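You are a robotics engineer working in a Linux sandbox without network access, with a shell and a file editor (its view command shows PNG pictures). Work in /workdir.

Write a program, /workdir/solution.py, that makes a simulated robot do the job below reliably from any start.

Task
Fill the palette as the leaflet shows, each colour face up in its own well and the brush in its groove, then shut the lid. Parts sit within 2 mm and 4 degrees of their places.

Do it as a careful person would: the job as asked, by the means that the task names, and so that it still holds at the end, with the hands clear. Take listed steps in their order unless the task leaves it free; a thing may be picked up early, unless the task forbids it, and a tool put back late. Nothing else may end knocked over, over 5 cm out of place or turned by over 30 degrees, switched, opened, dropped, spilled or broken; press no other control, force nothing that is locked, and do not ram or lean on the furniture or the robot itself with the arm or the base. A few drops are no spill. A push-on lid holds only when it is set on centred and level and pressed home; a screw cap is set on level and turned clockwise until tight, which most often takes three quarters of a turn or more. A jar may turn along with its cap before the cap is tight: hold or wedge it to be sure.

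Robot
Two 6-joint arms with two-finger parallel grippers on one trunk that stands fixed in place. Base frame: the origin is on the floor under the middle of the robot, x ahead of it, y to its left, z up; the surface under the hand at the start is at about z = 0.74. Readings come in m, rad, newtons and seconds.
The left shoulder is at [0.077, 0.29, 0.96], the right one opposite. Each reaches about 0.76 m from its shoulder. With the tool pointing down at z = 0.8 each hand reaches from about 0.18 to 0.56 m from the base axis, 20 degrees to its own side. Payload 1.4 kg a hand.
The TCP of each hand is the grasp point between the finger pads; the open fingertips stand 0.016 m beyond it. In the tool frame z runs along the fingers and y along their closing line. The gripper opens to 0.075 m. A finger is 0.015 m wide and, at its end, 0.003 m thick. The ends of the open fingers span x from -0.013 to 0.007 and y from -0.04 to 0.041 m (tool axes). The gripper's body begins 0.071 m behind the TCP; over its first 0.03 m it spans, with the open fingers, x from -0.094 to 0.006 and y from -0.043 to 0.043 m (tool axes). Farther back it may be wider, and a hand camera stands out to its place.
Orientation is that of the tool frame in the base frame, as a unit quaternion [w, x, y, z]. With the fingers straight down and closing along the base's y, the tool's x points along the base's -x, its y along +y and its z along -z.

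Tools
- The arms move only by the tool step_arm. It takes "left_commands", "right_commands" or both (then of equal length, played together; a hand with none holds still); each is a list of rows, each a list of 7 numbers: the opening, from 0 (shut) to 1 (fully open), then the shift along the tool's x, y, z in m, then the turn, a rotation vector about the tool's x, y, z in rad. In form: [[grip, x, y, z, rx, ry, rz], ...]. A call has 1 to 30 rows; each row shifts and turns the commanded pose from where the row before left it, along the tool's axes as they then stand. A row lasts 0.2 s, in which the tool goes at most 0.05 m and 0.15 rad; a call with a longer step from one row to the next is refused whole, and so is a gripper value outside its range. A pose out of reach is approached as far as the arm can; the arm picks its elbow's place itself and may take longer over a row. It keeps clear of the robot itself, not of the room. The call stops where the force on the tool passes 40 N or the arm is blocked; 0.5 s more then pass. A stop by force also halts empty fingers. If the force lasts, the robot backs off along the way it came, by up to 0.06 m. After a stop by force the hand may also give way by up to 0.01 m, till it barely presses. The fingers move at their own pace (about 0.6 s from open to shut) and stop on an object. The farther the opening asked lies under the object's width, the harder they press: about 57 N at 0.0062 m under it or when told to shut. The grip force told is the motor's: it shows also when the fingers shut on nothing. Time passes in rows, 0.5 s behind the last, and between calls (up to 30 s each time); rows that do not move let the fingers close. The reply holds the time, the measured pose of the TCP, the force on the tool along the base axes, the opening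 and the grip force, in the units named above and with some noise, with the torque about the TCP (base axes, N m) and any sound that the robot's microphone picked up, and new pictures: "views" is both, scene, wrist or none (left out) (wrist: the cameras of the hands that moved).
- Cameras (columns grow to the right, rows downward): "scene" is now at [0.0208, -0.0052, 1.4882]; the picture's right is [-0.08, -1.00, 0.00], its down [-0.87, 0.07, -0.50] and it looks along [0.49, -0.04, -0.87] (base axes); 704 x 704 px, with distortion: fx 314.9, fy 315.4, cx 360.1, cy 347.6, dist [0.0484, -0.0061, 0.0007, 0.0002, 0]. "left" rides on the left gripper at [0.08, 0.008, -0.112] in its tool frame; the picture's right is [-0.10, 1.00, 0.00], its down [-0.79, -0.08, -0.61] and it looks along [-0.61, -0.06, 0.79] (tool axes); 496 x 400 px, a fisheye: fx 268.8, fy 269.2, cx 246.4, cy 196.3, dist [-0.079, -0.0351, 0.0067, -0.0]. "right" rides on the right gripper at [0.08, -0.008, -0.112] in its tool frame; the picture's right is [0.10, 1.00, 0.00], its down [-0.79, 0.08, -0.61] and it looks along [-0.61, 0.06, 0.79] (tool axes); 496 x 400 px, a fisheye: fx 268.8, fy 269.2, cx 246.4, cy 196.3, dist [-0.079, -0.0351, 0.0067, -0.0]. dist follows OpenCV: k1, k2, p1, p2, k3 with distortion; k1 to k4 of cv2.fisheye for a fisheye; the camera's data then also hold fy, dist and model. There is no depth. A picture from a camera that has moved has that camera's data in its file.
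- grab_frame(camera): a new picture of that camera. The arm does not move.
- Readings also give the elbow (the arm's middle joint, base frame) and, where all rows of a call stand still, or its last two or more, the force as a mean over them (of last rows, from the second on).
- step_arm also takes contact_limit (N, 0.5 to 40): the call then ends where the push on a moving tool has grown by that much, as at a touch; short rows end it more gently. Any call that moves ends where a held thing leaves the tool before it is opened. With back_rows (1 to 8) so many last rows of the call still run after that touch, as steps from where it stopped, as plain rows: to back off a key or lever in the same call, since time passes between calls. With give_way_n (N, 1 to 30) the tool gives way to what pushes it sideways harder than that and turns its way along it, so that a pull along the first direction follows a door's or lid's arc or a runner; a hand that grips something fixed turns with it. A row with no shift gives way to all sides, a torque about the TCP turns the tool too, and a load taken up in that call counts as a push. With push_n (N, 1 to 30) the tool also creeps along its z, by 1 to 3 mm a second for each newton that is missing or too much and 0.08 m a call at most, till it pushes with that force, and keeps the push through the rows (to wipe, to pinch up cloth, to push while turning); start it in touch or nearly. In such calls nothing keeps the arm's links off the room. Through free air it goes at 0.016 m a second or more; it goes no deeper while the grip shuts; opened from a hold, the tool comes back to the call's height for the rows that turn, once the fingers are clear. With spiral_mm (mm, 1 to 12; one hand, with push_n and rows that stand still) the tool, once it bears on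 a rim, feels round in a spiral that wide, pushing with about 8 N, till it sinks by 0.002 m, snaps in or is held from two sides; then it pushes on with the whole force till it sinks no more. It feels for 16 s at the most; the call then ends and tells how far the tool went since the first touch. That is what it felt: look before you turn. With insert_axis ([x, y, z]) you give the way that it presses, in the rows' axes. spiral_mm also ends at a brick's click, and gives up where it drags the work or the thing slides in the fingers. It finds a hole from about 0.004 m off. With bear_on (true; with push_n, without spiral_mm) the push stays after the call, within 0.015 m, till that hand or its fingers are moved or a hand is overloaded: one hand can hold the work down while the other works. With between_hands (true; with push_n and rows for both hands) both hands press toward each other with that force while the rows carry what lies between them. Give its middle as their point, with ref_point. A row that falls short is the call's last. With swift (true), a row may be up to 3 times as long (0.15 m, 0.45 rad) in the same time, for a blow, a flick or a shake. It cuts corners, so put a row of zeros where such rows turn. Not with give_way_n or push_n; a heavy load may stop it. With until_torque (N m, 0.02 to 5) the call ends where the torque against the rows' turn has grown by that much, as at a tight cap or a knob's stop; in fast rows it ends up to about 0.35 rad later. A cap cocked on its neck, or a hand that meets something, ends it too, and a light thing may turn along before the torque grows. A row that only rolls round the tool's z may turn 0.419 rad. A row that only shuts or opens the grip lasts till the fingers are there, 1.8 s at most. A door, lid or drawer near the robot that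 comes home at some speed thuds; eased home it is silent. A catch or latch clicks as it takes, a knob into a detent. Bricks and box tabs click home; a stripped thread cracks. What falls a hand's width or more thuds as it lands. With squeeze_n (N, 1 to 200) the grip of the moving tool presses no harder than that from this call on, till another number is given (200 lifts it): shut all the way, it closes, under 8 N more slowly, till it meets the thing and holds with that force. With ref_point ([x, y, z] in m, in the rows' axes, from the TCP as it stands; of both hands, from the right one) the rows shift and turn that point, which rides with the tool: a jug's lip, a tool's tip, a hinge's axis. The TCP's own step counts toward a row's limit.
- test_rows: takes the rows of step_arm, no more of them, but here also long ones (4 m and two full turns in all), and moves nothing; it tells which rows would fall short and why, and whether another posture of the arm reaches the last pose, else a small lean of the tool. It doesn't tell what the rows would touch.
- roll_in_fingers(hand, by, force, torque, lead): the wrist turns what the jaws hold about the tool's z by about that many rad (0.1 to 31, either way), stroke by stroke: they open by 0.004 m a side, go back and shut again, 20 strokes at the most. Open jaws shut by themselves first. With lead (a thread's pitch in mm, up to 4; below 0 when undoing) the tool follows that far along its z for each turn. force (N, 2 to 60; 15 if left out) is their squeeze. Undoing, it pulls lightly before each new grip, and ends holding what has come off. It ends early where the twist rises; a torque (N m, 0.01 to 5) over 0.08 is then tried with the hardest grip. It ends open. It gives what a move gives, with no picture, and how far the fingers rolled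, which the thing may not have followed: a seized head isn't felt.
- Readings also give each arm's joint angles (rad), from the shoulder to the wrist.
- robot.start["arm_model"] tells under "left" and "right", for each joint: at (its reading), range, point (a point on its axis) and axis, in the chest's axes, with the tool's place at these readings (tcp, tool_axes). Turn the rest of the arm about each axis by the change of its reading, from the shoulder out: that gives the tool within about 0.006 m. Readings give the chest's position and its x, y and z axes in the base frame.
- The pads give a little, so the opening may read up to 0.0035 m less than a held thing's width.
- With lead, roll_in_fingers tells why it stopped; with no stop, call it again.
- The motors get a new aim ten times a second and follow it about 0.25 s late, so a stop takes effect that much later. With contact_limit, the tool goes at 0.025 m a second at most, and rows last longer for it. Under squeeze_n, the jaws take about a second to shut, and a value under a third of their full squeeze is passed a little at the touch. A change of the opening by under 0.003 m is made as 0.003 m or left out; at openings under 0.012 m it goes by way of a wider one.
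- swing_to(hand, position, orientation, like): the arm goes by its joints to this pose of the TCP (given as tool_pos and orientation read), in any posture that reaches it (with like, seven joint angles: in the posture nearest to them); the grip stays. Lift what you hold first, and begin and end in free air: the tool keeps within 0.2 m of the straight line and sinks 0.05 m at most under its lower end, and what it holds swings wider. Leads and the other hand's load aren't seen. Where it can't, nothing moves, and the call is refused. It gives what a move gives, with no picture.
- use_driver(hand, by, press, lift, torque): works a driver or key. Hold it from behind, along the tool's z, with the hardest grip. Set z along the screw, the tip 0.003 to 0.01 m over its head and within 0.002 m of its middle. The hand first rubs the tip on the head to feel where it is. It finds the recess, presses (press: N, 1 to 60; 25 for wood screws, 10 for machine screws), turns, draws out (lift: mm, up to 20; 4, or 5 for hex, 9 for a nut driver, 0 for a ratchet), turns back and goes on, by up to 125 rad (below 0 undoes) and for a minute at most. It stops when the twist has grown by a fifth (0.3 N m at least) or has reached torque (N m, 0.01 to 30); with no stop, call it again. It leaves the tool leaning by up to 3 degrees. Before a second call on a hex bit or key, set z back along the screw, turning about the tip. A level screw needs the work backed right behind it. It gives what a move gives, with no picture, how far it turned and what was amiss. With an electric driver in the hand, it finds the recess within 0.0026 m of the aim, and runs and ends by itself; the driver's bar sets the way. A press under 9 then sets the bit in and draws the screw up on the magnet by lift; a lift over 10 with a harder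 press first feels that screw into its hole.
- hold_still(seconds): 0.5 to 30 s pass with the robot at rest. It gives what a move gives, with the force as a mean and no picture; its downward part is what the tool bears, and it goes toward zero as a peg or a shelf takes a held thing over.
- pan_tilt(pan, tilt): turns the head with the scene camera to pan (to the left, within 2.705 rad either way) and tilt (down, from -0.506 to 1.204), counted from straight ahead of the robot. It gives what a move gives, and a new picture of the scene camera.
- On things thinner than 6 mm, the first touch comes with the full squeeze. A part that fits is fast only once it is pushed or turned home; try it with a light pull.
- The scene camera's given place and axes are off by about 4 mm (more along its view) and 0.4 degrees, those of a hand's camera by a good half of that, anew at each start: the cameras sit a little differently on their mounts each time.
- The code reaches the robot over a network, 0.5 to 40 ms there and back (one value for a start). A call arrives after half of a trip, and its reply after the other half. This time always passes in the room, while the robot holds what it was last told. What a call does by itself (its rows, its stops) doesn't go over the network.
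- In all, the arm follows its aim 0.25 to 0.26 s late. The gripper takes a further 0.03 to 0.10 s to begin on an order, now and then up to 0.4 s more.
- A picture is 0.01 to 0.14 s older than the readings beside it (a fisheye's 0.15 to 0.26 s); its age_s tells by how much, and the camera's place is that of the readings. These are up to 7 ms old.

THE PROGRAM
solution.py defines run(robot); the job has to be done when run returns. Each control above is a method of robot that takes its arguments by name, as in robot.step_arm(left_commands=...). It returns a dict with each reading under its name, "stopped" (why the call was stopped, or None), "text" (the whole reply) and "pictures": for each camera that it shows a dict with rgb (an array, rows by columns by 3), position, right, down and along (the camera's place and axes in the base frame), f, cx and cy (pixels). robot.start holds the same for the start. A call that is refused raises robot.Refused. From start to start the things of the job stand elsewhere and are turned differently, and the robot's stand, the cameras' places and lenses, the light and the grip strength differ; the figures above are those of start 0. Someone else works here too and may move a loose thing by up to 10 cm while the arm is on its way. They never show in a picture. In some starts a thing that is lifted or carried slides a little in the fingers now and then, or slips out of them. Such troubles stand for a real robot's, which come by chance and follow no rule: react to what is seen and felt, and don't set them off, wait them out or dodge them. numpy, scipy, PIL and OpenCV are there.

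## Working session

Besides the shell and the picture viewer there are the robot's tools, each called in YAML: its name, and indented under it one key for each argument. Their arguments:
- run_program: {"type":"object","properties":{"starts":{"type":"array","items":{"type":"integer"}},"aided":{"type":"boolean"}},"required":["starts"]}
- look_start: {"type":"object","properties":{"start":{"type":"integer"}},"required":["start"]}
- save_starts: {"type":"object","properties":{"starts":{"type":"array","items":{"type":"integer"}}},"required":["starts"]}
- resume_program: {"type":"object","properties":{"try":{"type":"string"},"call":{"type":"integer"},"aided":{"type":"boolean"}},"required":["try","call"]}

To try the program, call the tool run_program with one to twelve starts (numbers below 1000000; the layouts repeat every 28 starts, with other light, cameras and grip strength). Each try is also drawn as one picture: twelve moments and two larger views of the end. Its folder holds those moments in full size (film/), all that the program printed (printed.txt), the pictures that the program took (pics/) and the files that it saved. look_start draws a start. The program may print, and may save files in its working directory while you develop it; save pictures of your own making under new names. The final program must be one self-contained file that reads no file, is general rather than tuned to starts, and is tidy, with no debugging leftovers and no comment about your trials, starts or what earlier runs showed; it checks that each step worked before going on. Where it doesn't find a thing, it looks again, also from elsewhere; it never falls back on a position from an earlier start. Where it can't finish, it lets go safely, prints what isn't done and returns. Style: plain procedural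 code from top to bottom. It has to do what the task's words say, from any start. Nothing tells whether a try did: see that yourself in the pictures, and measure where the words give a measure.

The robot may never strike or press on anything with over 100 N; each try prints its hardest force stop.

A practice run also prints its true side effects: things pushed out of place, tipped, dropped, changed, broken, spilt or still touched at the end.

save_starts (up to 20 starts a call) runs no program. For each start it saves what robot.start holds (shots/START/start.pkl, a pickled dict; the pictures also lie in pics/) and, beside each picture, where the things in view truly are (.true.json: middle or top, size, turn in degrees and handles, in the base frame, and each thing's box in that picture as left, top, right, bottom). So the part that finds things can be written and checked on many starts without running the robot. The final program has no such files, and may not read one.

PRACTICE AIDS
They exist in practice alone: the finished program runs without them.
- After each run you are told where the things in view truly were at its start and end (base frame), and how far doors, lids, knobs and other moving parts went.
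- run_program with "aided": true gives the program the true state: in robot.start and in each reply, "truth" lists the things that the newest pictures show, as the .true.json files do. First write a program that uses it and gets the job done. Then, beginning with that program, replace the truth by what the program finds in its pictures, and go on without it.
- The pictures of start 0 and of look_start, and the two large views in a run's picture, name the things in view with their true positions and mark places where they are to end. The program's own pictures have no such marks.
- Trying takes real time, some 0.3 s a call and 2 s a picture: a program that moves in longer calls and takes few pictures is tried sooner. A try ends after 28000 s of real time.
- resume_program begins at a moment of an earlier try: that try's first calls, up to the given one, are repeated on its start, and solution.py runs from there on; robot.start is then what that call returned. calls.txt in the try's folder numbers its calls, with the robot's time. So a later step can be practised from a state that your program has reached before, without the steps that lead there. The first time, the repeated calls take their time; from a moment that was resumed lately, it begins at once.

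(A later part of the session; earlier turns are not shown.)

```bash
cd /workdir && cat src/c_plan.py src/d_move.py
```

```text
# ---------------------------------------------------------------- reach and room
# An aim is (x, y, z, yaw, lean, roll) of the fingertips. Yaw is the way from the hand's
# camera to the fingers, lean tips the fingers that way, roll tips them sideways.

def aim_poses(aims):
    aims = np.atleast_2d(aims)
    poses = np.tile(np.eye(4), (len(aims), 1, 1))
    poses[:, :3, :3] = Rotation.from_euler("ZYX", aims[:, 3:] * [1, -1, 1]).as_matrix() @ POINTING_DOWN
    poses[:, :3, 3] = aims[:, :3] - poses[:, :3, :3] @ TIP
    return poses


def aim_of(hand, pose):
    yaw, lean, roll = Rotation.from_matrix(pose[:3, :3] @ POINTING_DOWN).as_euler("ZYX")
    tip = carry(pose, TIP)
    return unwound(hand, np.r_[tip, yaw, -lean, roll])


def unwound(hand, aims):
    """The same aims with their yaw counted from the way in which the arm reaches out."""
    aims = np.array(aims, float)
    outward = np.arctan2(aims[..., 1] - hand.shoulder[1], aims[..., 0] - hand.shoulder[0])
    aims[..., 3] = outward + wrap(aims[..., 3] - outward)
    return aims


def spare_reach(hand, poses):
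    """How far each pose lies within the arm's limits, in m; a radian counts as 0.1 m."""
    axes = poses[:, :3, :3]
    wrist = poses[:, :3, 3] + axes @ WRIST - hand.shoulder
    outward = unit(wrist * [1, 1, 0])
    sideways = np.einsum("ni,nij->nj", np.cross(UP, outward), axes)
    pitch = np.arctan2((outward * axes[:, :, 2]).sum(1), -axes[:, 2, 2])
    radial = np.hypot(wrist[:, 0], wrist[:, 1]) - SHOULDER_OFFSET - WRIST_LINK * np.sin(pitch)
    height = wrist[:, 2] + WRIST_LINK * np.cos(pitch)
    span = np.hypot(radial, height)
    bend = np.arccos(np.clip((span ** 2 + FOREARM ** 2 - UPPER_ARM ** 2) / (2 * span * FOREARM), -1, 1))
    wrist_bend = np.arctan2(height, radial) - bend - pitch + np.pi / 2
    wrist_turn = abs(np.arctan2(sideways[:, 0], sideways[:, 1]))
    return np.min([UPPER_ARM + FOREARM - span, span - 0.14, 0.1 * (WRIST_BEND_LIMIT - wrist_bend),
                   0.1 * (WRIST_TURN_LIMIT - wrist_turn)], 0)


def hull_points(opening):
    """Points all over the gripper, its camera and the wrist, in the tool frame."""
    fingers = [finger_points(opening, side, np.arange(0, 0.081, 0.016)) for side in (-1, 1)]
    body = box_points(np.linspace(-0.094, 0.008, 6), np.linspace(-0.046, 0.046, 5), [-0.068, -0.085, -0.101])
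    camera = box_points([0.062, 0.097], [-0.024, 0, 0.024], [-0.095, -0.13])
    stalk = box_points([0.0, 0.02, 0.04], [-0.012, 0.012], [-0.11, -0.14])
    motor = np.vstack([outline(ROUND, (0.033, 0.033), 0.025)[0] + [WRIST[0], 0, z]
                       for z in np.arange(-0.12, -0.23, -0.025)])
    return np.vstack([*fingers, body, camera, stalk, motor])


def lid_frame(angle):
    """The lid in the case's frame: x along the hinge, y away from it, z out of its inner face."""
    return frame((0, HINGE_Y, 0), turn([np.pi - angle, 0, 0]))


def lid_room(case, poses, points):
    """For each pose of the tool, the gap between these points of it and the lid."""
    middle = case.pose @ lid_frame(case.lid) @ frame((0, LID_LENGTH / 2, -LID_THICKNESS / 2))
    relative = (inverse(middle) @ poses).astype(np.float32)
    inside = relative[:, :3, :3] @ np.float32(points.T) + relative[:, :3, 3:]
    half = np.float32([CASE_HALF[0], LID_LENGTH / 2, LID_THICKNESS / 2])[:, None]
    return np.sqrt(np.square(np.maximum(abs(inside) - half, 0)).sum(1).min(1))


def lean_cost(lean):
    return (lean / 0.45) ** 2 + (lean / 0.65) ** 8


def awkwardness(hand, case, poses, opening):
    """A cost for working in each pose; infinite out of reach or too near the lid."""
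    spare = np.minimum(spare_reach(hand, poses), spare_reach(hand, shifted(poses, 0.02 * UP)))
    room = lid_room(case, poses, hull_points(opening))
    lean = np.arccos(np.clip(-poses[:, 2, 2], -1, 1))
    cost = lean_cost(lean)
    cost += (np.maximum(0.035 - room, 0) / 0.013) ** 2 + (np.maximum(0.028 - spare, 0) / 0.011) ** 2
    # Leaning brings the camera low, so it should then hang toward the robot, over bare table.
    cost += np.maximum(lean - 0.4, 0) * 8 * poses[:, 1, 0] ** 2
    return np.where((spare > 0.002) & (room > 0.004) & (lean < MOST_LEAN), cost, np.inf)


def grasp_of(shape, grip_turn, lean):
    """A way to hold a part: the tool's pose in the part's frame, and the width in the jaws."""
    return SimpleNamespace(tool=aim_poses([0, 0, -shape.bite, grip_turn, lean, 0])[0],
                           turn=grip_turn, lean=lean, width=2 * shape.half[0 if grip_turn else 1])


def best_taking(job, hand, part, grasp):
    """How best to take the part, as (cost, its turned pose). Ways like failed ones cost more."""
    turned = np.array([part.pose @ flat_frame(0, 0, 0, angle) for angle in part.shape.turns])
    tools = turned @ grasp.tool
    costs = awkwardness(hand, job.case, tools, grasp.width + 0.012)
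    costs += 30 * clutter(job.scene, part, tools, grasp.width)
    for failed in part.failed:
        apart = Rotation.from_matrix(failed[:3, :3].T @ tools[:, :3, :3]).magnitude()
        costs += 1.5 * np.exp(-(apart / 0.35) ** 2)
    return costs.min(), turned[costs.argmin()]


def dipped(part, grasp, entry, offset):
    """The part's pose in the case's frame: over its well, turned by angle, then tilted.

    The dip and the offset count forward and to the left as the hand faces.
    """
    angle, dip = entry
    facing = flat_frame(*part.well, 0, angle + grasp.turn)
    return facing @ frame(offset, turn([dip[1], -dip[0], 0])) @ flat_frame(0, 0, 0, -grasp.turn)


def best_entry(hand, part, grasp, favoured=None):
    """How best to bring the part into its well, as (cost, (angle, dip))."""
    entries = [(angle, dip) for angle in part.shape.turns for dip in part.shape.dips]
    costs = np.array([0.25 * part.shape.dips.index(dip) for _, dip in entries])
    for tilted in (0, 1):
        poses = np.array([dipped(part, grasp, (angle, np.multiply(dip, tilted)), part.shape.height * UP)
                          for angle, dip in entries])
        costs += awkwardness(hand, hand.case, hand.case.pose @ poses @ grasp.tool, grasp.width + 0.004) / 2
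    best = np.argmin(costs - [entry == favoured for entry in entries])
    return costs[best], entries[best]


def plan_transfer(job, part):
    """Choose hand and grasp, as (hand, grasp, whether the part is first set down again)."""
    choices = [(hand, grasp_of(part.shape, grip_turn, lean)) for hand in job.hands
               for grip_turn in part.shape.grip_turns for lean in np.radians(np.arange(-5, 46, 5))]
    taking = np.array([best_taking(job, hand, part, grasp)[0] for hand, grasp in choices])
    entering = np.array([best_entry(hand, part, grasp)[0] for hand, grasp in choices])
    afresh = entering + [lean_cost(grasp.lean) for _, grasp in choices]
    stop_over = taking.min() + STOP_OVER_COST + afresh.min() < np.min(taking + entering)
    costs = taking if stop_over else taking + entering
    job.dev_costs = np.round([np.min(taking + entering), taking.min(), entering.min()], 1)  #DEV
    return (*choices[costs.argmin()], stop_over) if np.isfinite(costs.min()) else None


def stand_off(hand, case, pose, opening, rise):
    """A pose so far above this one, and aside if the lid or the arm's reach calls for it."""
    steps = np.arange(-0.04, 0.041, 0.01)
    shifts = box_points(steps, steps, [rise])
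    poses = np.array([shifted(pose, shift) for shift in shifts])
    lack = np.maximum(0.034 - lid_room(case, poses, hull_points(opening)), 0)
    lack += 2 * np.maximum(0.014 - spare_reach(hand, poses), 0)
    return poses[np.argmin(lack + 0.2 * np.linalg.norm(shifts[:, :2], axis=1))]


def aims_between(start, goal, pace):
    count = int(np.linalg.norm((goal - start) * AIM_SCALE) / pace) + 1
    return np.linspace(start, goal, count + 1)[1:]


def find_route(hand, case, start, goal, points):
    """Aims that lead from start to goal within reach and clear of the lid, or None.

    A held part is carried low where that can be done, lest it fall far.
    """
    def margins(aims):
        poses = aim_poses(aims)
        return np.c_[lid_room(case, poses, points), spare_reach(hand, poses)]

    def passable(a, b):
        aims = aims_between(a, b, 0.012)
        wanted = np.array([0.035, 0.012])
        for end, margin in zip((start, goal), at_ends):
            away = np.linalg.norm((aims - end) * AIM_SCALE, axis=1)[:, None]
            wanted = np.minimum(wanted, margin - 0.003 + away * [0.15, 0.03])
        return (margins(aims) >= wanted).all()

    at_ends = margins([start, goal])
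    ways = box_points([-0.09, -0.04, 0, 0.04], [-0.08, -0.04, 0, 0.04, 0.08], [0])
    vias = [end + np.r_[way, 0, 0, 0] for end in (start, goal) for way in ways]
    for x, y, share in box_points([0.21, 0.27, 0.35], np.linspace(-0.36, 0.36, 9), [0, 0.5, 1]):
        vias.append(np.r_[x, y, (start + share * (goal - start))[2:]])
    vias = np.vstack([vias, np.array(vias) * [1, 1, 0, 1, 1, 1] + [0, 0, OVER_THE_LID, 0, 0, 0]])
    nodes = np.vstack([start, goal, vias[(margins(vias) > [0.03, 0.008]).all(1)]])
    lengths = np.linalg.norm((nodes[:, None] - nodes) * AIM_SCALE, axis=2) + 0.02
    if hand.held:
        lengths += 0.5 * (np.maximum.outer(nodes[:, 2], nodes[:, 2]) >= OVER_THE_LID)
    passed = set()
    while True:
        toward_goal = dijkstra(lengths, indices=1, return_predecessors=True)[1]
        if toward_goal[0] < 0:
            return None
        path = [0]
        while path[-1] != 1:
            path.append(toward_goal[path[-1]])
        for leg in zip(path, path[1:]):
            if leg not in passed and not passable(*nodes[list(leg)]):
                lengths[leg] = lengths[leg[::-1]] = np.inf
                break
            passed.add(leg)
        else:
            return nodes[path]


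def plan_lid_push(hand, case, along):
    """Aims by which the shut fingers lead the lid down from behind, as (cost, aims).

    They bear on it near its free edge, so far along the hinge.
    """
    points = np.vstack([hull_points(0), *(finger_points(0, side, np.arange(0, 0.08, 0.004)) for side in (-1, 1))])
    gaps, leans, _ = box_points(np.arange(0.002, 0.06, 0.003), np.radians(np.arange(0, 61, 5)), [0]).T
    total, path = 0.0, []
    for angle in np.linspace(case.lid, 0, 13):
        lid = SimpleNamespace(pose=case.pose, lid=angle)
        tips = carry(case.pose @ lid_frame(angle), np.c_[0 * gaps + along, 0 * gaps + LID_LENGTH - 0.018,
                                                         -LID_THICKNESS - gaps])
        outward = np.arctan2(*(tips - hand.shoulder).T[1::-1])
        aims = np.c_[tips, outward, leans, 0 * leans]
        poses = aim_poses(aims)
        spare = np.minimum(spare_reach(hand, poses), spare_reach(hand, shifted(poses, 0.03 * UP)))
        costs = gaps / 0.03 + leans ** 2 + (np.maximum(0.035 - spare, 0) / 0.015) ** 2
        too_low = (leans > MOST_LEAN) & (tips[:, 2] < TABLE_Z + 0.07)
        costs[(lid_room(lid, poses, points) < 0.0005) | (spare < 0) | too_low] = np.inf
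        total += costs.min()
        path.append(aims[costs.argmin()])
    return total, np.array(path)
# ---------------------------------------------------------------- moving

def read_hand(hand, reply):
    w, x, y, z = reply[hand.name + "_orientation"]
    hand.reading = frame(reply[hand.name + "_tool_pos"], Rotation.from_quat([x, y, z, w]).as_matrix())
    hand.opening = reply[hand.name + "_opening"]
    hand.force = np.array(reply[hand.name + "_ft_force"])


def new_hand(start, name, side):
    hand = SimpleNamespace(name=name, side=side, white=np.ones(3, np.float32),
                           shoulder=np.add(start["chest position"], [0.06, 0.3 * side, 0]),
                           grip=FULL_OPENING, held=None, grasp=None, view=None, case=None, heard="")
    read_hand(hand, start)
    hand.command = hand.reading
    hand.mount = inverse(hand.reading) @ given_camera(start["pictures"][name])
    hand.given_mount = hand.mount  #DEV
    return hand


def between(start, goal, pace):
    """Poses from start to goal, no farther apart than pace or than a row may turn."""
    step = inverse(start) @ goal
    spin = Rotation.from_matrix(step[:3, :3]).as_rotvec()
    count = int(max(np.linalg.norm(step[:3, 3]) / pace, np.linalg.norm(spin) / 0.14)) + 1
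    return [start @ frame(step[:3, 3] * i / count, turn(spin * i / count)) for i in range(1, count + 1)]


def move(job, hand, poses=(), grip=None, pace=0.03, rest=0, look=False, **options):
    """Lead the tool through these poses; gives the reason if it was stopped on the way."""
    hand.grip = hand.grip if grip is None else min(grip, FULL_OPENING)
    steps = []
    for goal in poses:
        for pose in between(hand.command, goal, pace):
            step = inverse(hand.command) @ pose
            # The robot reads four decimals, so the command is tracked with the same rounding.
            steps.append(np.r_[step[:3, 3], Rotation.from_matrix(step[:3, :3]).as_rotvec()].round(4))
            hand.command = hand.command @ frame(steps[-1][:3], turn(steps[-1][3:]))
    steps += [np.zeros(6)] * max(rest, 2 * look, not steps)
    rows = [[hand.grip / FULL_OPENING, *step.tolist()] for step in steps]
    stopped = None
    while rows and not stopped:
        batch, rows = rows[:30], rows[30:]
        views = {"views": "wrist"} if look and not rows else {}
        reply = job.robot.step_arm(**{hand.name + "_commands": batch}, **views, **options)
        read_hand(hand, reply)
        stopped = reply["stopped"] or ("out of reach" if "out of reach" in reply["text"] else None)
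        hand.heard += " ".join(line for line in reply["text"].splitlines() if line.startswith("heard"))
        dev_call(hand, reply, options)  #DEV
    if stopped:
        hand.command = hand.reading
    if look:
        pictures = reply.get("pictures") or job.robot.grab_frame(camera=hand.name)["pictures"]
        hand.view = hand_view(hand, pictures[hand.name])
        dev_view(hand)  #DEV
    return stopped


def travel(job, hand, case, goal, **options):
    """Go to the pose goal round the lid; tells whether the tool got there."""
    points = hull_points(max(hand.opening, options.get("grip", 0)))
    if hand.held:
        points = np.vstack([points, carry(inverse(hand.grasp.tool), body_points(hand.held.shape))])
    route = find_route(hand, case, aim_of(hand, hand.command), aim_of(hand, goal), points)
    if route is None:
        say("NO ROUTE", aim_of(hand, hand.command).round(3), aim_of(hand, goal).round(3))  #DEV
        return False
    dev_note("route", route=route)  #DEV
    pace = 0.022 if hand.held else 0.032
    aims = np.vstack([aims_between(a, b, pace) for a, b in zip(route, route[1:])])
    return not move(job, hand, aim_poses(aims), pace=0.04, **options)


def settle(job, hand, goal, slack, tries=10):
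    """Bring the tool's reading within slack (sideways, up or down) of goal.

    The joints stick and then jump, so the command is nudged until they come to rest well.
    Gives the reason if the arm was stopped.
    """
    position = hand.command[:3, 3] + 0.7 * (goal[:3, 3] - hand.reading[:3, 3])
    twist = Rotation.from_matrix(goal[:3, :3] @ hand.reading[:3, :3].T).as_rotvec()
    axes = turn(twist * (np.linalg.norm(twist) > 0.012)) @ hand.command[:3, :3]
    position += (hand.command[:3, :3] - axes) @ TIP - (hand.reading[:3, :3] - goal[:3, :3]) @ TIP * 0.7
    SETTLE.append(0)  #DEV
    for _ in range(tries):
        stopped = move(job, hand, [frame(position, axes)], pace=0.01)
        miss = carry(goal, TIP) - carry(hand.reading, TIP)
        SETTLE[-1] += 1  #DEV
        if stopped or (np.hypot(*miss[:2]) < slack[0] and abs(miss[2]) < slack[1]):
            return stopped
        position = position + np.clip(0.6 * miss, -0.003, 0.003)
    return None


def relax(job, hand, share=0.5):
    """Take some strain out of the joints, so that they do not jump at the next touch."""
    move(job, hand, [shifted(hand.command, share * (hand.reading[:3, 3] - hand.command[:3, 3]))])


def touch_down(job, hand, shift, deepest):
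    """Shift the tool, then lower it in small steps; tells whether something stopped it lightly."""
    if move(job, hand, [shifted(hand.command, shift)], pace=0.004):
        return False
    for _ in range(int(deepest / 0.003)):
        height = carry(hand.reading, TIP)[2]
        if move(job, hand, [shifted(hand.command, -0.003 * UP)], pace=0.002):
            return False
        pressing = hand.reading[2, 3] - hand.command[2, 3] > 0.005
        if pressing and height - carry(hand.reading, TIP)[2] < 0.0007:
            return True
    return False


def bear_down(job, hand, depth):
    """Lower the command till it lies at depth from the reading; gives the reason if stopped."""
    for _ in range(3):
        sink = hand.command[2, 3] - hand.reading[2, 3] - depth
        stopped = sink > 0.001 and move(job, hand, [shifted(hand.command, -min(sink, 0.003) * UP)])
        if stopped:
            return stopped
    return None


def back_off(job, hand, case, **options):
    """Rise from the work to carrying height."""
    slack = hand.reading[:3, 3] - hand.command[:3, 3]
    unstrained = shifted(hand.command, slack)
    clear = stand_off(hand, case, unstrained, hand.opening, CARRY_HEIGHT)
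    return not move(job, hand, [shifted(unstrained, 0.016 * UP), clear], pace=0.008, **options)


def park(job, hand):
    """Put the hand high and aside, out of the head camera's way."""
    now = aim_of(hand, hand.command)
    aim = np.array([0.25, 0.45 * hand.side, 0.93, 0.5 * hand.side, 0, 0])
    if np.linalg.norm((aim - now) * AIM_SCALE) < 0.01:
        return
    if now[2] > OVER_THE_LID and not job.case:
        move(job, hand, aim_poses(aims_between(now, aim, 0.03)))
    elif job.case:
        travel(job, hand, job.case, aim_poses(aim)[0])
```

```bash
cd /workdir && cat src/e_look.py src/z_dev.py build.py dev/ed.py
```

```text
# ---------------------------------------------------------------- looking

def find_case_from_head(job):
    """The case's pose in the head camera's newest picture, or None."""
    searches = [((0.45, 0, TABLE_Z + CASE_HEIGHT), (0.25, 0.4), np.radians(np.arange(0, 360, 5)))]
    if job.case:
        searches.insert(0, (job.case.pose[:3, 3], (0.012, 0.012), [yaw_of(job.case.pose)]))
    for search in searches:
        score, pose = spot_case(job.scene, job.parts, *search)
        say("head case %.2f" % score) if score < 0.75 else None  #DEV
        if score > (0.6 if search is searches[-1] else job.case_score - 0.1):
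            job.case_score = score
            pose = fit_case(job.scene, job.parts, pose, (3, 2, 1.5))[0]
            return flat_frame(*pose[:2, 3], TABLE_Z + CASE_HEIGHT, yaw_of(pose))
    return None


def on_placed_parts(job, case):
    """A test for the places at which parts already sit, so that they are not taken for another."""
    def test(x, y):
        x, y, _ = carry(inverse(case.pose), np.stack([x, y, 0 * x + case.pose[2, 3]], -1)).T
        return sum((np.hypot(x - part.well[0], y - part.well[1]) < 0.014
                    for part in job.parts if part.placed), 0 * x).T > 0
    return test


def find_part_from_head(job, part):
    """The part's pose in the head camera's newest picture, or None."""
    level = TABLE_Z + part.shape.lying
    yaws, skip = np.radians(np.arange(0, 180, 7.5)), on_placed_parts(job, job.case)
    score, pose = spot_part(job.scene, part, (0.43, 0, level), (0.25, 0.6), yaws, skip)
    if part.pose is not None:
        near_score, near_pose = spot_part(job.scene, part, (*part.pose[:2, 3], level), (0.03, 0.03), yaws, skip)
        if near_score + 0.25 > score:
            score, pose = near_score + 0.1, near_pose
    say("head", part.name, "%.2f" % score, None if pose is None else pose[:2, 3].round(3))  #DEV
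    return pose if score > 0.35 else None


def survey(job, part=None):
    """Park the hands and find the case, and the part if one is named, with the head camera."""
    for hand in job.hands:
        park(job, hand)
    for pan, tilt in ((0.0, 1.0), (0.35, 0.9), (-0.35, 0.9), (0.0, 1.2)):
        job.scene = head_view(job.robot.pan_tilt(pan=pan, tilt=tilt)["pictures"]["scene"])
        dev_scene(job.scene)  #DEV
        pose = find_case_from_head(job)
        if pose is None:
            continue
        if not job.case or not close_to(pose, job.case.pose, 0.008, 0.06):
            say("case at", pose[:2, 3].round(3), np.degrees(yaw_of(pose)).round())  #DEV
            job.case = SimpleNamespace(pose=pose, lid=LID_OPEN)
            for hand in job.hands:
                hand.case = job.case
        if part is None:
            return True
        pose = find_part_from_head(job, part)
        if pose is not None:
            part.pose = pose
            return True
    return False


def close_to(pose, other, distance, angle, period=2 * np.pi):
    return (np.linalg.norm(pose[:2, 3] - other[:2, 3]) < distance
            and abs(wrap(yaw_of(pose) - yaw_of(other), period)) < angle)


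def calibrate(job, hand):
    """Measure the hand camera's white and its true place on the gripper.

    The brightest of several pictures shows the dark fingers against a light ground.
    """
    brightest = 0
    for index, (y, yaw) in enumerate(((0.05, -0.6), (0.25, -0.9), (0.12, 0.1), (0.36, 0.6), (-0.03, -1.1))):
        pose = aim_poses([0.29, y * hand.side, 0.9, yaw * hand.side, 0.05, 0])[0]
        if not travel(job, hand, job.case, pose, grip=FULL_OPENING, look=True):
            continue
        if np.isscalar(brightest):
            hand.white = table_white(hand.view).astype(np.float32)
        view = hand_view(hand, hand.view.picture)
        view.rgb = brightest = np.maximum(brightest, view.rgb)
        mount, share = fit_mount(hand, view)
        say("mount", hand.name, six(inverse(hand.given_mount) @ mount), "%.2f" % share)  #DEV
        if share > 0.6:
            hand.mount = mount
        if share > 0.8 and index >= 2:
            break
    park(job, hand)


def on_ray(view, seen, point, normal=None):
    """The pose slid along the camera's ray into a plane through point.

    A pan's bearing is seen much better than its distance. Without a normal the distance is kept.
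    """
    eye = view.camera[:3, 3]
    ray = seen[:3, 3] - eye
    normal = ray if normal is None else normal
    return frame(eye + ray * ((point - eye) @ normal) / (ray @ normal), seen[:3, :3])


def track_part(hand, part, guess):
    """The part's pose in the hand's newest picture, where it is near guess; else None."""
    fits = [fit_part(hand.view, part, guess, reaches) for reaches in ((5, 3, 1.5, 1.5), (12, 8, 5, 3, 1.5, 1.5))]
    pose, share = fits[1] if fits[1][1] > fits[0][1] + 0.05 else fits[0]
    dev_note("part", pose=pose, name=part.name, share=share)  #DEV
    say("LOW SHARE", part.name, "%.2f" % share) if share < 0.7 else None  #DEV
    return pose if share > 0.55 else None


def see_part(job, hand, part, guess):
    """Search the hand's newest picture for the part; gives its pose, turned like guess, or None."""
    yaws = yaw_of(guess) + np.radians(np.arange(-20, 21, 5))
    score, pose = spot_part(hand.view, part, guess[:3, 3], (0.045, 0.045), yaws, on_placed_parts(job, hand.case))
    say("spot", part.name, "%.2f" % score)  #DEV
    if score < 0.35:
        return None
    if part.shape is ROUND:
        pose = flat_frame(*pose[:3, 3], yaw_of(guess))
    return track_part(hand, part, pose)


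def see_held(hand):
    """Check in the newest picture that the part is still in the jaws, and how it sits there."""
    part, view = hand.held, hand.view
    before = view.tool @ inverse(hand.grasp.tool)
    seen = track_part(hand, part, before) if hand.opening > hand.grasp.width - 0.004 else None
    if seen is None:
        return False
    hand.dev_range = (np.linalg.norm(seen[:3, 3] - view.camera[:3, 3]) - np.linalg.norm(before[:3, 3] - view.camera[:3, 3])) * 1000  #DEV
    if part.shape is not BRUSH:
        seen = on_ray(view, seen, before[:3, 3])
    hand.grasp.tool = inverse(seen) @ view.tool
    return True


def see_case(job, hand, search=False):
    """Bring the hand's idea of the case's pose up to date from its newest picture."""
    view, pose = hand.view, hand.case.pose
    free = view.free.copy()
    if hand.held:
        blank_out(free, view, carry(view.tool @ inverse(hand.grasp.tool), body_points(hand.held.shape)), 2)
    if search:
        yaws = yaw_of(pose) + np.radians(np.arange(-8, 9, 4))
        score, pose = spot_case(view, job.parts, pose[:3, 3], (0.04, 0.04), yaws, free)
        say("spot case %.2f" % score) if score < 0.7 else None  #DEV
        if score < 0.45:
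            return False
    pose, share = fit_case(view, job.parts, pose, (10, 6, 3, 2, 1.5, 1.5) if search else (5, 3, 1.5, 1.5), free)
    dev_note("case", pose=pose, share=share, placed=[p.name for p in job.parts if p.placed])  #DEV
    hand.dev_share = share  #DEV
    if share < 0.6:
        say("case share %.2f" % share)  #DEV
        return not search and see_case(job, hand, search=True)
    hand.case = SimpleNamespace(pose=pose, lid=hand.case.lid)
    return True


def is_seated(hand, part):
    """Whether the hand's newest picture shows the part level and centred in its well."""
    seat = hand.case.pose @ seat_of(part)
    seen, share = fit_part(hand.view, part, seat, (6, 4, 2, 1.5, 1.5), (0.02, 0.02, 0.02, 0.2, 0.2, 0.2))
    dev_note("part", pose=seen, name=part.name, share=share)  #DEV
    free = inverse(seat) @ seen
    pinned = inverse(seat) @ on_ray(hand.view, seen, seat[:3, 3], seat[:3, 2])
    say("seated?", part.name, "%.2f" % share, six(free), "pinned", (pinned[:2, 3] * 1000).round(2), dev_truth(part))  #DEV
    if part.shape is BRUSH:
        return share > 0.6 and abs(free[0, 3]) < 0.003 and abs(free[1, 3]) < 0.003 and abs(free[2, 0]) < 0.03
    return share > 0.7 and tilt_of(free) < 0.075 and np.hypot(*pinned[:2, 3]) < 0.0018 and free[2, 3] < 0.004


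def free_spot(job, part):
    """A bare place in front of the work that both hands reach and on which the part stands out."""
    top, _, xs, ys = top_view(job.scene, (0.32, 0, TABLE_Z), (0.13, 0.34), 0.004)
    top = cv2.medianBlur(top, 5)
    size = int(2 * (part.shape.half[0] + 0.025) / 0.004)
    window = cv2.getStructuringElement(cv2.MORPH_ELLIPSE, (size, size))
    busy = (cv2.dilate(top, window) - cv2.erode(top, window)).max(-1)
    x, y = np.meshgrid(xs, ys)
    from_case = abs(carry(inverse(job.case.pose), np.stack([x, y, 0 * x], -1))[..., :2]) - CASE_HALF
    costs = 4 * busy + 2 * likeness(SimpleNamespace(near=True), top, part) + 0.3 * hue_and_saturation(top)[1]
    costs += 30 * (np.maximum(0.08 + part.shape.half[0] - from_case.max(-1), 0) + np.maximum(0.29 - x, 0))
    costs += (y / 0.16) ** 2 + ((x - 0.31) / 0.06) ** 2
    row, column = np.unravel_index(costs.argmin(), costs.shape)
    return flat_frame(xs[column], ys[row], TABLE_Z + part.shape.height)
import pickle, time, os  #DEV
DEVLOG = []  #DEV
def dev_call(hand, reply, options):  #DEV
    DEVLOG.append(dict(kind="call", hand=hand.name, t=reply["time_s"], cmd=hand.command, read=hand.reading, F=hand.force, op=hand.opening, stopped=reply["stopped"], options=options, text=reply["text"], truth=reply.get("truth")))  #DEV
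    if reply["stopped"] or "heard" in reply["text"] or "sound" in reply["text"]: say("   !", reply["time_s"], hand.name, reply["stopped"], [l for l in reply["text"].split("\n") if "sound" in l or "heard" in l])  #DEV
DEVN = [0]  #DEV
def dev_view(hand):  #DEV
    DEVN[0] += 1  #DEV
    p = dict(hand.view.picture); p["rgb"] = cv2.imencode(".png", p["rgb"])[1]  #DEV
    DEVLOG.append(dict(kind="view", n=DEVN[0], hand=hand.name, picture=p, op=hand.opening, mount=hand.mount, given_mount=hand.given_mount, reading=hand.reading, white=hand.white))  #DEV
def dev_note(kind, **k):  #DEV
    DEVLOG.append(dict(kind=kind, n=DEVN[0], **k))  #DEV
def dev_save():  #DEV
    pickle.dump(DEVLOG, open("log.pkl", "wb"))  #DEV
def six(pose):  #DEV
    return "[%.2f %.2f %.2f | %.1f %.1f %.1f]" % (*pose[:3, 3] * 1000, *np.degrees(Rotation.from_matrix(pose[:3, :3]).as_rotvec()))  #DEV
def say(*a):  #DEV
    with open("dev.txt", "a") as f: print("#%d" % DEVN[0], *a, file=f)  #DEV
SETTLE = []  #DEV
def dev_scene(view):  #DEV
    DEVN[0] += 1  #DEV
    p = dict(view.picture); p["rgb"] = cv2.imencode(".png", p["rgb"])[1]  #DEV
    DEVLOG.append(dict(kind="view", n=DEVN[0], hand="scene", picture=p))  #DEV
def dev_truth(part):  #DEV
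    t = [e["truth"] for e in DEVLOG if e["kind"] == "call"][-1]  #DEV
    if not t: return ""  #DEV
    t = t["things"] if isinstance(t, dict) else t  #DEV
    c = [x for x in t if x["name"] == "palette case"]  #DEV
    if not c: return "?"  #DEV
    C = flat_frame(*c[0]["centre"][:2], 0.751, np.radians(c[0]["yaw"]))  #DEV
    o = [(carry(inverse(C @ flat_frame(*part.well, 0)), x["centre"]) * 1000, x.get("tilt")) for x in t if x["name"].endswith((" pan", "d brush"))]  #DEV
    d, tilt = min(o, key=lambda x: np.linalg.norm(x[0]))  #DEV
    return "TRUTH %s tilt %s" % (d.round(0), tilt)  #DEV
_run = run  #DEV
def run(robot):  #DEV
    try: _run(robot)  #DEV
    finally: dev_save()  #DEV
import glob,sys,re
extra=[a for a in sys.argv[1:] if a.endswith('.py')]
final='final' in sys.argv
s='\n\n'.join(open(f).read() for f in sorted(glob.glob('/workdir/src/*.py'))+extra)
if final:
    s='\n'.join(l for l in s.split('\n') if not l.rstrip().endswith('#DEV')).rstrip()+'\n'
    s=re.sub(r'\n{4,}','\n\n\n',s)
open('/workdir/solution.py','w').write(s); compile(s,'solution.py','exec'); print(len(s.split('\n')),'lines')
def sub(f,a,b,n=1):
    f='/workdir/'+f; s=open(f).read(); assert s.count(a)>=1,(f,a); assert n==0 or s.count(a)==1,('many',f,a); open(f,'w').write(s.replace(a,b))
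def fn(f,name,new):
    """replace the top-level function name by new"""
    import re
    f='/workdir/'+f; s=open(f).read(); m=re.search(r'^def %s\(.*?(?=^\S|\Z)'%name,s,re.S|re.M) 
    m=re.search(r'^def %s\(.*?\n(?=\n\n\S|\Z)'%name,s,re.S|re.M); assert m,name
    open(f,'w').write(s[:m.start()]+new.strip('\n')+'\n'+s[m.end():] if new.strip() else s[:m.start()]+s[m.end():].lstrip('\n'))
```

```bash
cd /workdir && cat src/f_job.py; ls dev runs
```

```text
# ---------------------------------------------------------------- taking and placing

def lowest_tip(hand, normal):
    """The point of the fingertips that lies farthest against normal."""
    tips = carry(hand.reading, box_points([0.0, TIP_FRONT], [-hand.opening / 2, hand.opening / 2], [TIP[2]]))
    return tips[np.argmin(tips @ normal)]


def lies_on_case(case, pose):
    return (abs(carry(inverse(case.pose), pose[:3, 3])[:2]) < CASE_HALF).all()


def pose_on_case(job, hand, part, seen):
    """The pose of a pan that lies on the case: on its face, tipped into a well or sunk in one."""
    case = hand.case.pose

    def at_height(height):
        return on_ray(hand.view, seen, carry(case, height * UP), case[:3, 2])

    sunk = inverse(case) @ at_height(part.shape.seated)
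    in_a_well = min(np.linalg.norm(sunk[:2, 3] - other.well) for other in job.parts) < 0.002
    if tilt_of(sunk) < 0.08:
        return at_height(part.shape.seated if in_a_well else part.shape.height)
    low_edge = -(outline(part.shape, part.shape.half)[0] @ sunk[2, :3]).min()
    return at_height(min(part.shape.seated + low_edge, part.shape.height))


def grasp_pose(hand, part, grasp, seen, on_case):
    """The tool's pose for taking the part, square to what it lies on."""
    normal = hand.case.pose[:3, 2] if on_case else seen[:3, 2] if tilt_of(seen) < 0.13 else UP
    if part.shape is BRUSH:
        normal = unit(UP - seen[:3, 0] * seen[2, 0])
    sideways = unit(np.cross(normal, seen[:3, 0]))
    position = seen[:3, 3]
    if on_case:
        height = carry(inverse(hand.case.pose), position)[2]
        position = position + normal * max(part.shape.bite + 0.0005 - height, 0)
    return frame(position, np.c_[np.cross(sideways, normal), sideways, normal]) @ grasp.tool


def take(job, hand, part, grasp):
    """Pick the part up; tells whether the hand now holds it."""
    shape = part.shape
    on_case = lies_on_case(job.case, part.pose)
    opening = grasp.width + (0.008 if on_case else 0.012)
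    pose = best_taking(job, hand, part, grasp)[1]
    part.failed.append(pose @ grasp.tool)
    above = stand_off(hand, job.case, pose @ grasp.tool, opening, 0.045)
    if not travel(job, hand, job.case, above, grip=opening, look=True):
        return False
    if on_case and not see_case(job, hand, search=True):
        return False
    if on_case and is_seated(hand, part):
        part.placed = True
        return False
    seen = see_part(job, hand, part, pose)
    if seen is None:
        return False
    say("skew", six(inverse(pose) @ seen), "aim", aim_of(hand, above).round(2))  #DEV
    case = hand.case if on_case else SimpleNamespace(
        pose=shifted(job.case.pose, seen[:3, 3] - pose[:3, 3]), lid=job.case.lid)
    if not np.isfinite(awkwardness(hand, case, grasp_pose(hand, part, grasp, seen, on_case)[None], opening)[0]):
        say("pick infeasible")  #DEV
        return False
    seen = come_round(job, hand, part, grasp, seen, on_case)
    if seen is not None:
        relax(job, hand)
        move(job, hand, grip=0, rest=7, squeeze_n=SQUEEZE, look=True)
        hand.held, hand.grasp = part, SimpleNamespace(**{**vars(grasp), "tool": inverse(seen) @ hand.reading})
        if abs(hand.opening - grasp.width) > 0.004 or not see_held(hand):
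            say("BAD GRIP", hand.opening)  #DEV
            hand.held = None
            move(job, hand, grip=opening, rest=3)
        else:  #DEV
            say("shut", hand.opening, six(grasp.tool @ inverse(hand.grasp.tool)), "range %.1f" % hand.dev_range)  #DEV
    back_off(job, hand, case)
    return still_held(hand)


def come_round(job, hand, part, grasp, seen, on_case):
    """Bring the open fingers round the part; gives its pose, or None if that fails."""
    def look_again(point=None, normal=None):
        move(job, hand, look=True)
        now = track_part(hand, part, seen)
        if now is None or part.shape is BRUSH:
            return now
        if on_case:
            return pose_on_case(job, hand, part, now) if see_case(job, hand) else None
        return now if point is None else on_ray(hand.view, now, point, normal)

    if settle(job, hand, shifted(grasp_pose(hand, part, grasp, seen, on_case), 0.011 * UP), (0.002, 0.002)):
        return None
    seen = look_again()
    if seen is not None and part.shape is not BRUSH and not on_case:
        # A light touch on the ground beside the pan tells its height better than the camera does.
        beside = grasp_pose(hand, part, grasp, seen, on_case)[:3, 3] - hand.reading[:3, 3]
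        if not touch_down(job, hand, beside * [0.7, 0.7, 1] - 0.005 * UP, 0.02):
            say("NO TOUCH")  #DEV
            return None
        normal = seen[:3, 2] if tilt_of(seen) < 0.13 else UP
        dev_before = seen  #DEV
        seen = look_again(lowest_tip(hand, normal) + normal * (part.shape.height + 0.0004), normal)
        say("touch", None if seen is None else six(inverse(dev_before) @ seen), "F", hand.force[2], "cmd", ((hand.command - hand.reading)[:3, 3] * 1000).round(1))  #DEV
        relax(job, hand, 1.0)
    for _ in range(3):
        if seen is None or settle(job, hand, grasp_pose(hand, part, grasp, seen, on_case), (0.0012, 0.0006)):
            return None
        seen = look_again(seen[:3, 3])
        if seen is not None:
            miss = carry(inverse(seen), carry(hand.reading, TIP) - carry(grasp_pose(hand, part, grasp, seen, on_case), TIP) + seen[:3, 3])
            say("round", (miss * 1000).round(1), SETTLE[-2:])  #DEV
            if np.hypot(*miss[:2]) < 0.002 and abs(miss[2]) < 0.001:
                return seen
    return None


def still_held(hand):
    if hand.held and hand.opening < hand.grasp.width - 0.004:
        say("SLIPPED OUT", hand.held.name, hand.reading[:3, 3].round(3))  #DEV
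        hand.held = None
    return hand.held is not None


def let_go(job, hand, case):
    relax(job, hand)
    move(job, hand, grip=hand.grasp.width + 0.005, rest=3)
    hand.held = None
    back_off(job, hand, case, look=True)


def set_down(job, hand):
    """Leave the held part on bare table, to be taken afresh."""
    part = hand.held
    spot = free_spot(job, part)
    turned = np.array([spot @ flat_frame(0, 0, 0, angle) for angle in ROUND.turns])
    poses = turned @ hand.grasp.tool
    costs = awkwardness(hand, job.case, poses, hand.grasp.width) + 0.5 * poses[:, 0, 0]
    pose = poses[costs.argmin()]
    say("set down at", spot[:2, 3].round(3), aim_of(hand, pose).round(2))  #DEV
    travel(job, hand, job.case, shifted(pose, CARRY_HEIGHT * UP))
    if still_held(hand):
        touch_down(job, hand, (0.012 - CARRY_HEIGHT) * UP, 0.06)
        part.pose = hand.reading @ inverse(hand.grasp.tool)
        let_go(job, hand, job.case)


def approach_well(job, hand):
    """Carry the part to a look at the case from near its well; gives the way in, or None."""
    part, entry = hand.held, None
    for _ in range(4):
        cost, best = best_entry(hand, part, hand.grasp, entry)
        if not np.isfinite(cost):
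            say("entry infeasible")  #DEV
            return None
        if entry and abs(wrap(best[0] - entry[0])) < 0.2:
            return best
        entry = best
        pose = hand.case.pose @ dipped(part, hand.grasp, entry, part.shape.height * UP) @ hand.grasp.tool
        above = stand_off(hand, hand.case, pose, hand.opening, CARRY_HEIGHT - 0.004)
        arrived = travel(job, hand, hand.case, above, look=True)
        if not still_held(hand) or (arrived and not see_held(hand)):
            return None
        if not (arrived and see_case(job, hand, search=True)):
            entry = None
            if not survey(job):
                return None
        else:  #DEV
            say("case skew", six(inverse(job.case.pose) @ hand.case.pose), "%.2f" % hand.dev_share, "aim", aim_of(hand, above).round(2), "cost %.1f" % cost)  #DEV
    return None


def look_at_work(job, hand):
    move(job, hand, look=True)
    return see_held(hand) and see_case(job, hand)


def rock_in(job, hand, entry):
    """Bring the held part into its well; tells whether the camera then shows it in there.

    It comes down tilted and a little off centre, so that its low edge dips into the well.
    It is drawn against the well's wall, which centres it, and there it is levelled.
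    """
    part, (angle, dip) = hand.held, entry
    aside = 0.003 * unit(np.sign(dip)) * (1.2 if part.shape is OBLONG else 1)

    def facing():
        return hand.case.pose @ flat_frame(*part.well, part.shape.height, angle + hand.grasp.turn)

    def goal(gap):
        return hand.case.pose @ dipped(part, hand.grasp, entry, (*aside, part.shape.height + gap)) @ hand.grasp.tool

    def off_seat():
        return inverse(facing()) @ hand.reading @ inverse(hand.grasp.tool) @ flat_frame(0, 0, 0, hand.grasp.turn)

    def dev_line():  #DEV
        return "(%.1f %.1f %.1f|%.0f %.0f %.0f)" % (*off_seat()[:3, 3] * 1000, *facing()[:3, :3].T @ (hand.command - hand.reading)[:3, 3] * 1000)  #DEV

    def dev_off():  #DEV
        tip = carry(inverse(hand.case.pose), lowest_tip(hand, hand.case.pose[:3, 2]))[2]  #DEV
        return six(off_seat()) + " tip %.1f range %.1f share %.2f room %.0f F %.1f" % (tip * 1000, hand.dev_range, hand.dev_share, 1000 * lid_room(hand.case, hand.reading[None], hull_points(hand.opening))[0], hand.force[2])  #DEV

    for gap, slack in [(0.012, (0.002, 0.002))] + [(0.0055, (0.0009, 0.0015))] * 3:
        if settle(job, hand, goal(gap), slack) or not look_at_work(job, hand):
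            return False
        miss = carry(goal(gap), TIP) - carry(hand.reading, TIP)
        if gap < 0.01 and np.hypot(*miss[:2]) < 0.0013:
            break
    say("hover", dip, dev_off(), SETTLE[-3:])  #DEV
    if settle(job, hand, goal(0.001), (0.0011, 0.0007), tries=6):
        return False
    axes = facing()[:3, :3]
    lag = hand.command[2, 3] - hand.reading[2, 3]
    wiggle = np.cross(UP, np.r_[0.4 * aside, 0])
    dev_seq = [dev_line()]  #DEV
    for height, side in ((0.001, 1), (0.0005, -1), (0.0, 1), (-0.0005, -1)):
        rise = 0.6 * (height - off_seat()[2, 3])
        rise = max(rise, hand.reading[2, 3] + min(lag, -0.001) - 0.0015 - hand.command[2, 3])
        step = np.r_[-aside, rise]
        if move(job, hand, [shifted(hand.command, axes @ (step / 2 + side * wiggle)),
                            shifted(hand.command, axes @ step)]):
            return False
        dev_seq.append(dev_line())  #DEV
    if bear_down(job, hand, min(lag, -0.001) - 0.004):
        return False
    dev_seq.append("P" + dev_line())  #DEV
    pivot = frame((hand.command @ inverse(hand.grasp.tool))[:3, 3], axes)
    levelling = -1.1 * Rotation.from_matrix(off_seat()[:3, :3]).as_rotvec() * [1, 1, 0]
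    if move(job, hand, [pivot @ frame(-0.003 * share * UP, turn(share * levelling)) @ inverse(pivot) @ hand.command
                        for share in np.linspace(0.2, 1, 5)]):
        return False
    dev_seq.append("L" + dev_line())  #DEV
    if bear_down(job, hand, min(lag, -0.001) - 0.004):
        return False
    say("     ", " ".join(dev_seq), dev_line())  #DEV
    if not look_at_work(job, hand):
        return False
    say("down", dev_off(), dev_truth(part))  #DEV
    off = off_seat()
    return tilt_of(off) < 0.1 and np.hypot(*off[:2, 3]) < 0.003 and off[2, 3] < -0.0008


def insert(job, hand):
    """Put the held part into its well and let go of it."""
    part = hand.held
    for tries_left in (2, 1, 0):
        entry = approach_well(job, hand)
        if entry is None:
            return
        if rock_in(job, hand, entry):
            break
        back_off(job, hand, hand.case)
        if not (tries_left and still_held(hand)):
            return
    let_go(job, hand, hand.case)
    part.pose = job.case.pose @ seat_of(part)
    part.placed = True
    part.placed = see_case(job, hand) and is_seated(hand, part)


def transfer(job, part):
    """One go at bringing the part into its well, or at least to a better place for that."""
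    plan = plan_transfer(job, part) if survey(job, part) else None
    if plan is None:
        say("no plan")  #DEV
        return
    hand, grasp, stop_over = plan
    say("==", part.name, hand.name, "turn %.1f" % grasp.turn, "lean %.0f" % np.degrees(np.arccos(-grasp.tool[2, 2])), "stop" * int(stop_over), job.dev_costs)  #DEV
    if take(job, hand, part, grasp) and not stop_over:
        insert(job, hand)
    if still_held(hand):
        set_down(job, hand)


# ---------------------------------------------------------------- the lid

def shut_lid(job):
    """Lead the lid down from behind and press it till its catch clicks."""
    if not survey(job):
        return False
    case = job.case
    plans = [(*plan_lid_push(hand, case, along), hand, along) for hand in job.hands
             for along in (-0.085, -0.045, 0, 0.045, 0.085)]
    _, aims, hand, along = min(plans, key=lambda plan: plan[0] + 10 * abs(plan[3]))
    behind = aims[0] + np.r_[0.025 * case.pose[:3, 1], 0, 0, 0]
    say("lid", hand.name, along, behind.round(2))  #DEV
    if not travel(job, hand, case, aim_poses(behind + [0, 0, 0.05, 0, 0, 0])[0], grip=0):
        return False
    move(job, hand, aim_poses([behind, *aims[:-2]]), pace=0.008)
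    down = SimpleNamespace(pose=case.pose, lid=0.0)
    presses = np.array([[*carry(case.pose, [x, -0.042, 0.025]), aims[-1, 3], lean, 0]
                        for x in np.arange(-0.06, 0.061, 0.02) for lean in np.radians(np.arange(0, 41, 5))])
    costs = awkwardness(hand, down, aim_poses(presses), 0)
    costs += 20 * abs(carry(inverse(case.pose), presses[:, :3])[:, 0])
    move(job, hand, aim_poses(presses[costs.argmin()]), pace=0.01)
    hand.heard = ""
    for _ in range(30):
        if move(job, hand, [shifted(hand.command, -0.004 * UP)], rest=2) or "click" in hand.heard or hand.force[2] > 34:
            break
    say("pressed", hand.force, hand.heard)  #DEV
    move(job, hand, [shifted(hand.command, -0.003 * UP)], rest=2)
    job.case = down
    back_off(job, hand, down)
    return "click" in hand.heard


# ---------------------------------------------------------------- the job

def run(robot):
    parts = [SimpleNamespace(name=name, step=step, shape=shape, well=well, colour=colour,
                             pose=None, placed=False, failed=[])
             for name, (step, shape, well, colour) in LEAFLET.items()]
    hands = [new_hand(robot.start, "left", 1), new_hand(robot.start, "right", -1)]
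    job = SimpleNamespace(robot=robot, hands=hands, parts=parts, case=None, case_score=0, scene=None)
    if not survey(job):
        print("Nothing is done: the palette was not found.")
        return
    for hand in hands:
        calibrate(job, hand)
    for part in parts:
        for _ in range(6):
            if not part.placed:
                transfer(job, part)
                dev_save()  #DEV
        if not part.placed:
            break
    shut = all(part.placed for part in parts) and shut_lid(job)
    for hand in hands:
        park(job, hand)
    survey(job)  #DEV
    dev_save()  #DEV
    if not shut:
        print("Not done:", ", ".join([part.name for part in parts if not part.placed] + ["shutting the lid"]))
dev:
a10.py
a2.py
a3.py
a4.py
a5.py
a6.py
a7.py
a8.py
a9.py
b1.py
base.py
cam.py
e1.py
e2.py
e3.py
ed.py
fit0.py
g1.py
ins.py
kin.py
mont.py
reach.py
show.py
t1.py
t10.py
t11.py
t12.py
t2.py
t3.py
t4.py
t5.py
t6.py
t7.py
t8.py
t9.py
x1.py
x2.py
x3.py
x4.py
x5.py
x6.py
x7.py
x_ins.py
xlib.py

runs:
003_start1
004_start1
005_start1
006_start1
007_start1
008_start1
009_start1
010_start1
011_start1
011_start7
012_start1
013_start1
013_start7
014_start1
014_start16
015_start1
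015_start16
016_start20
016_start27
017_start20
017_start23
018_start20
018_start23
019_start25
019_start29
019_start44
019_start51
solution_015.py
```

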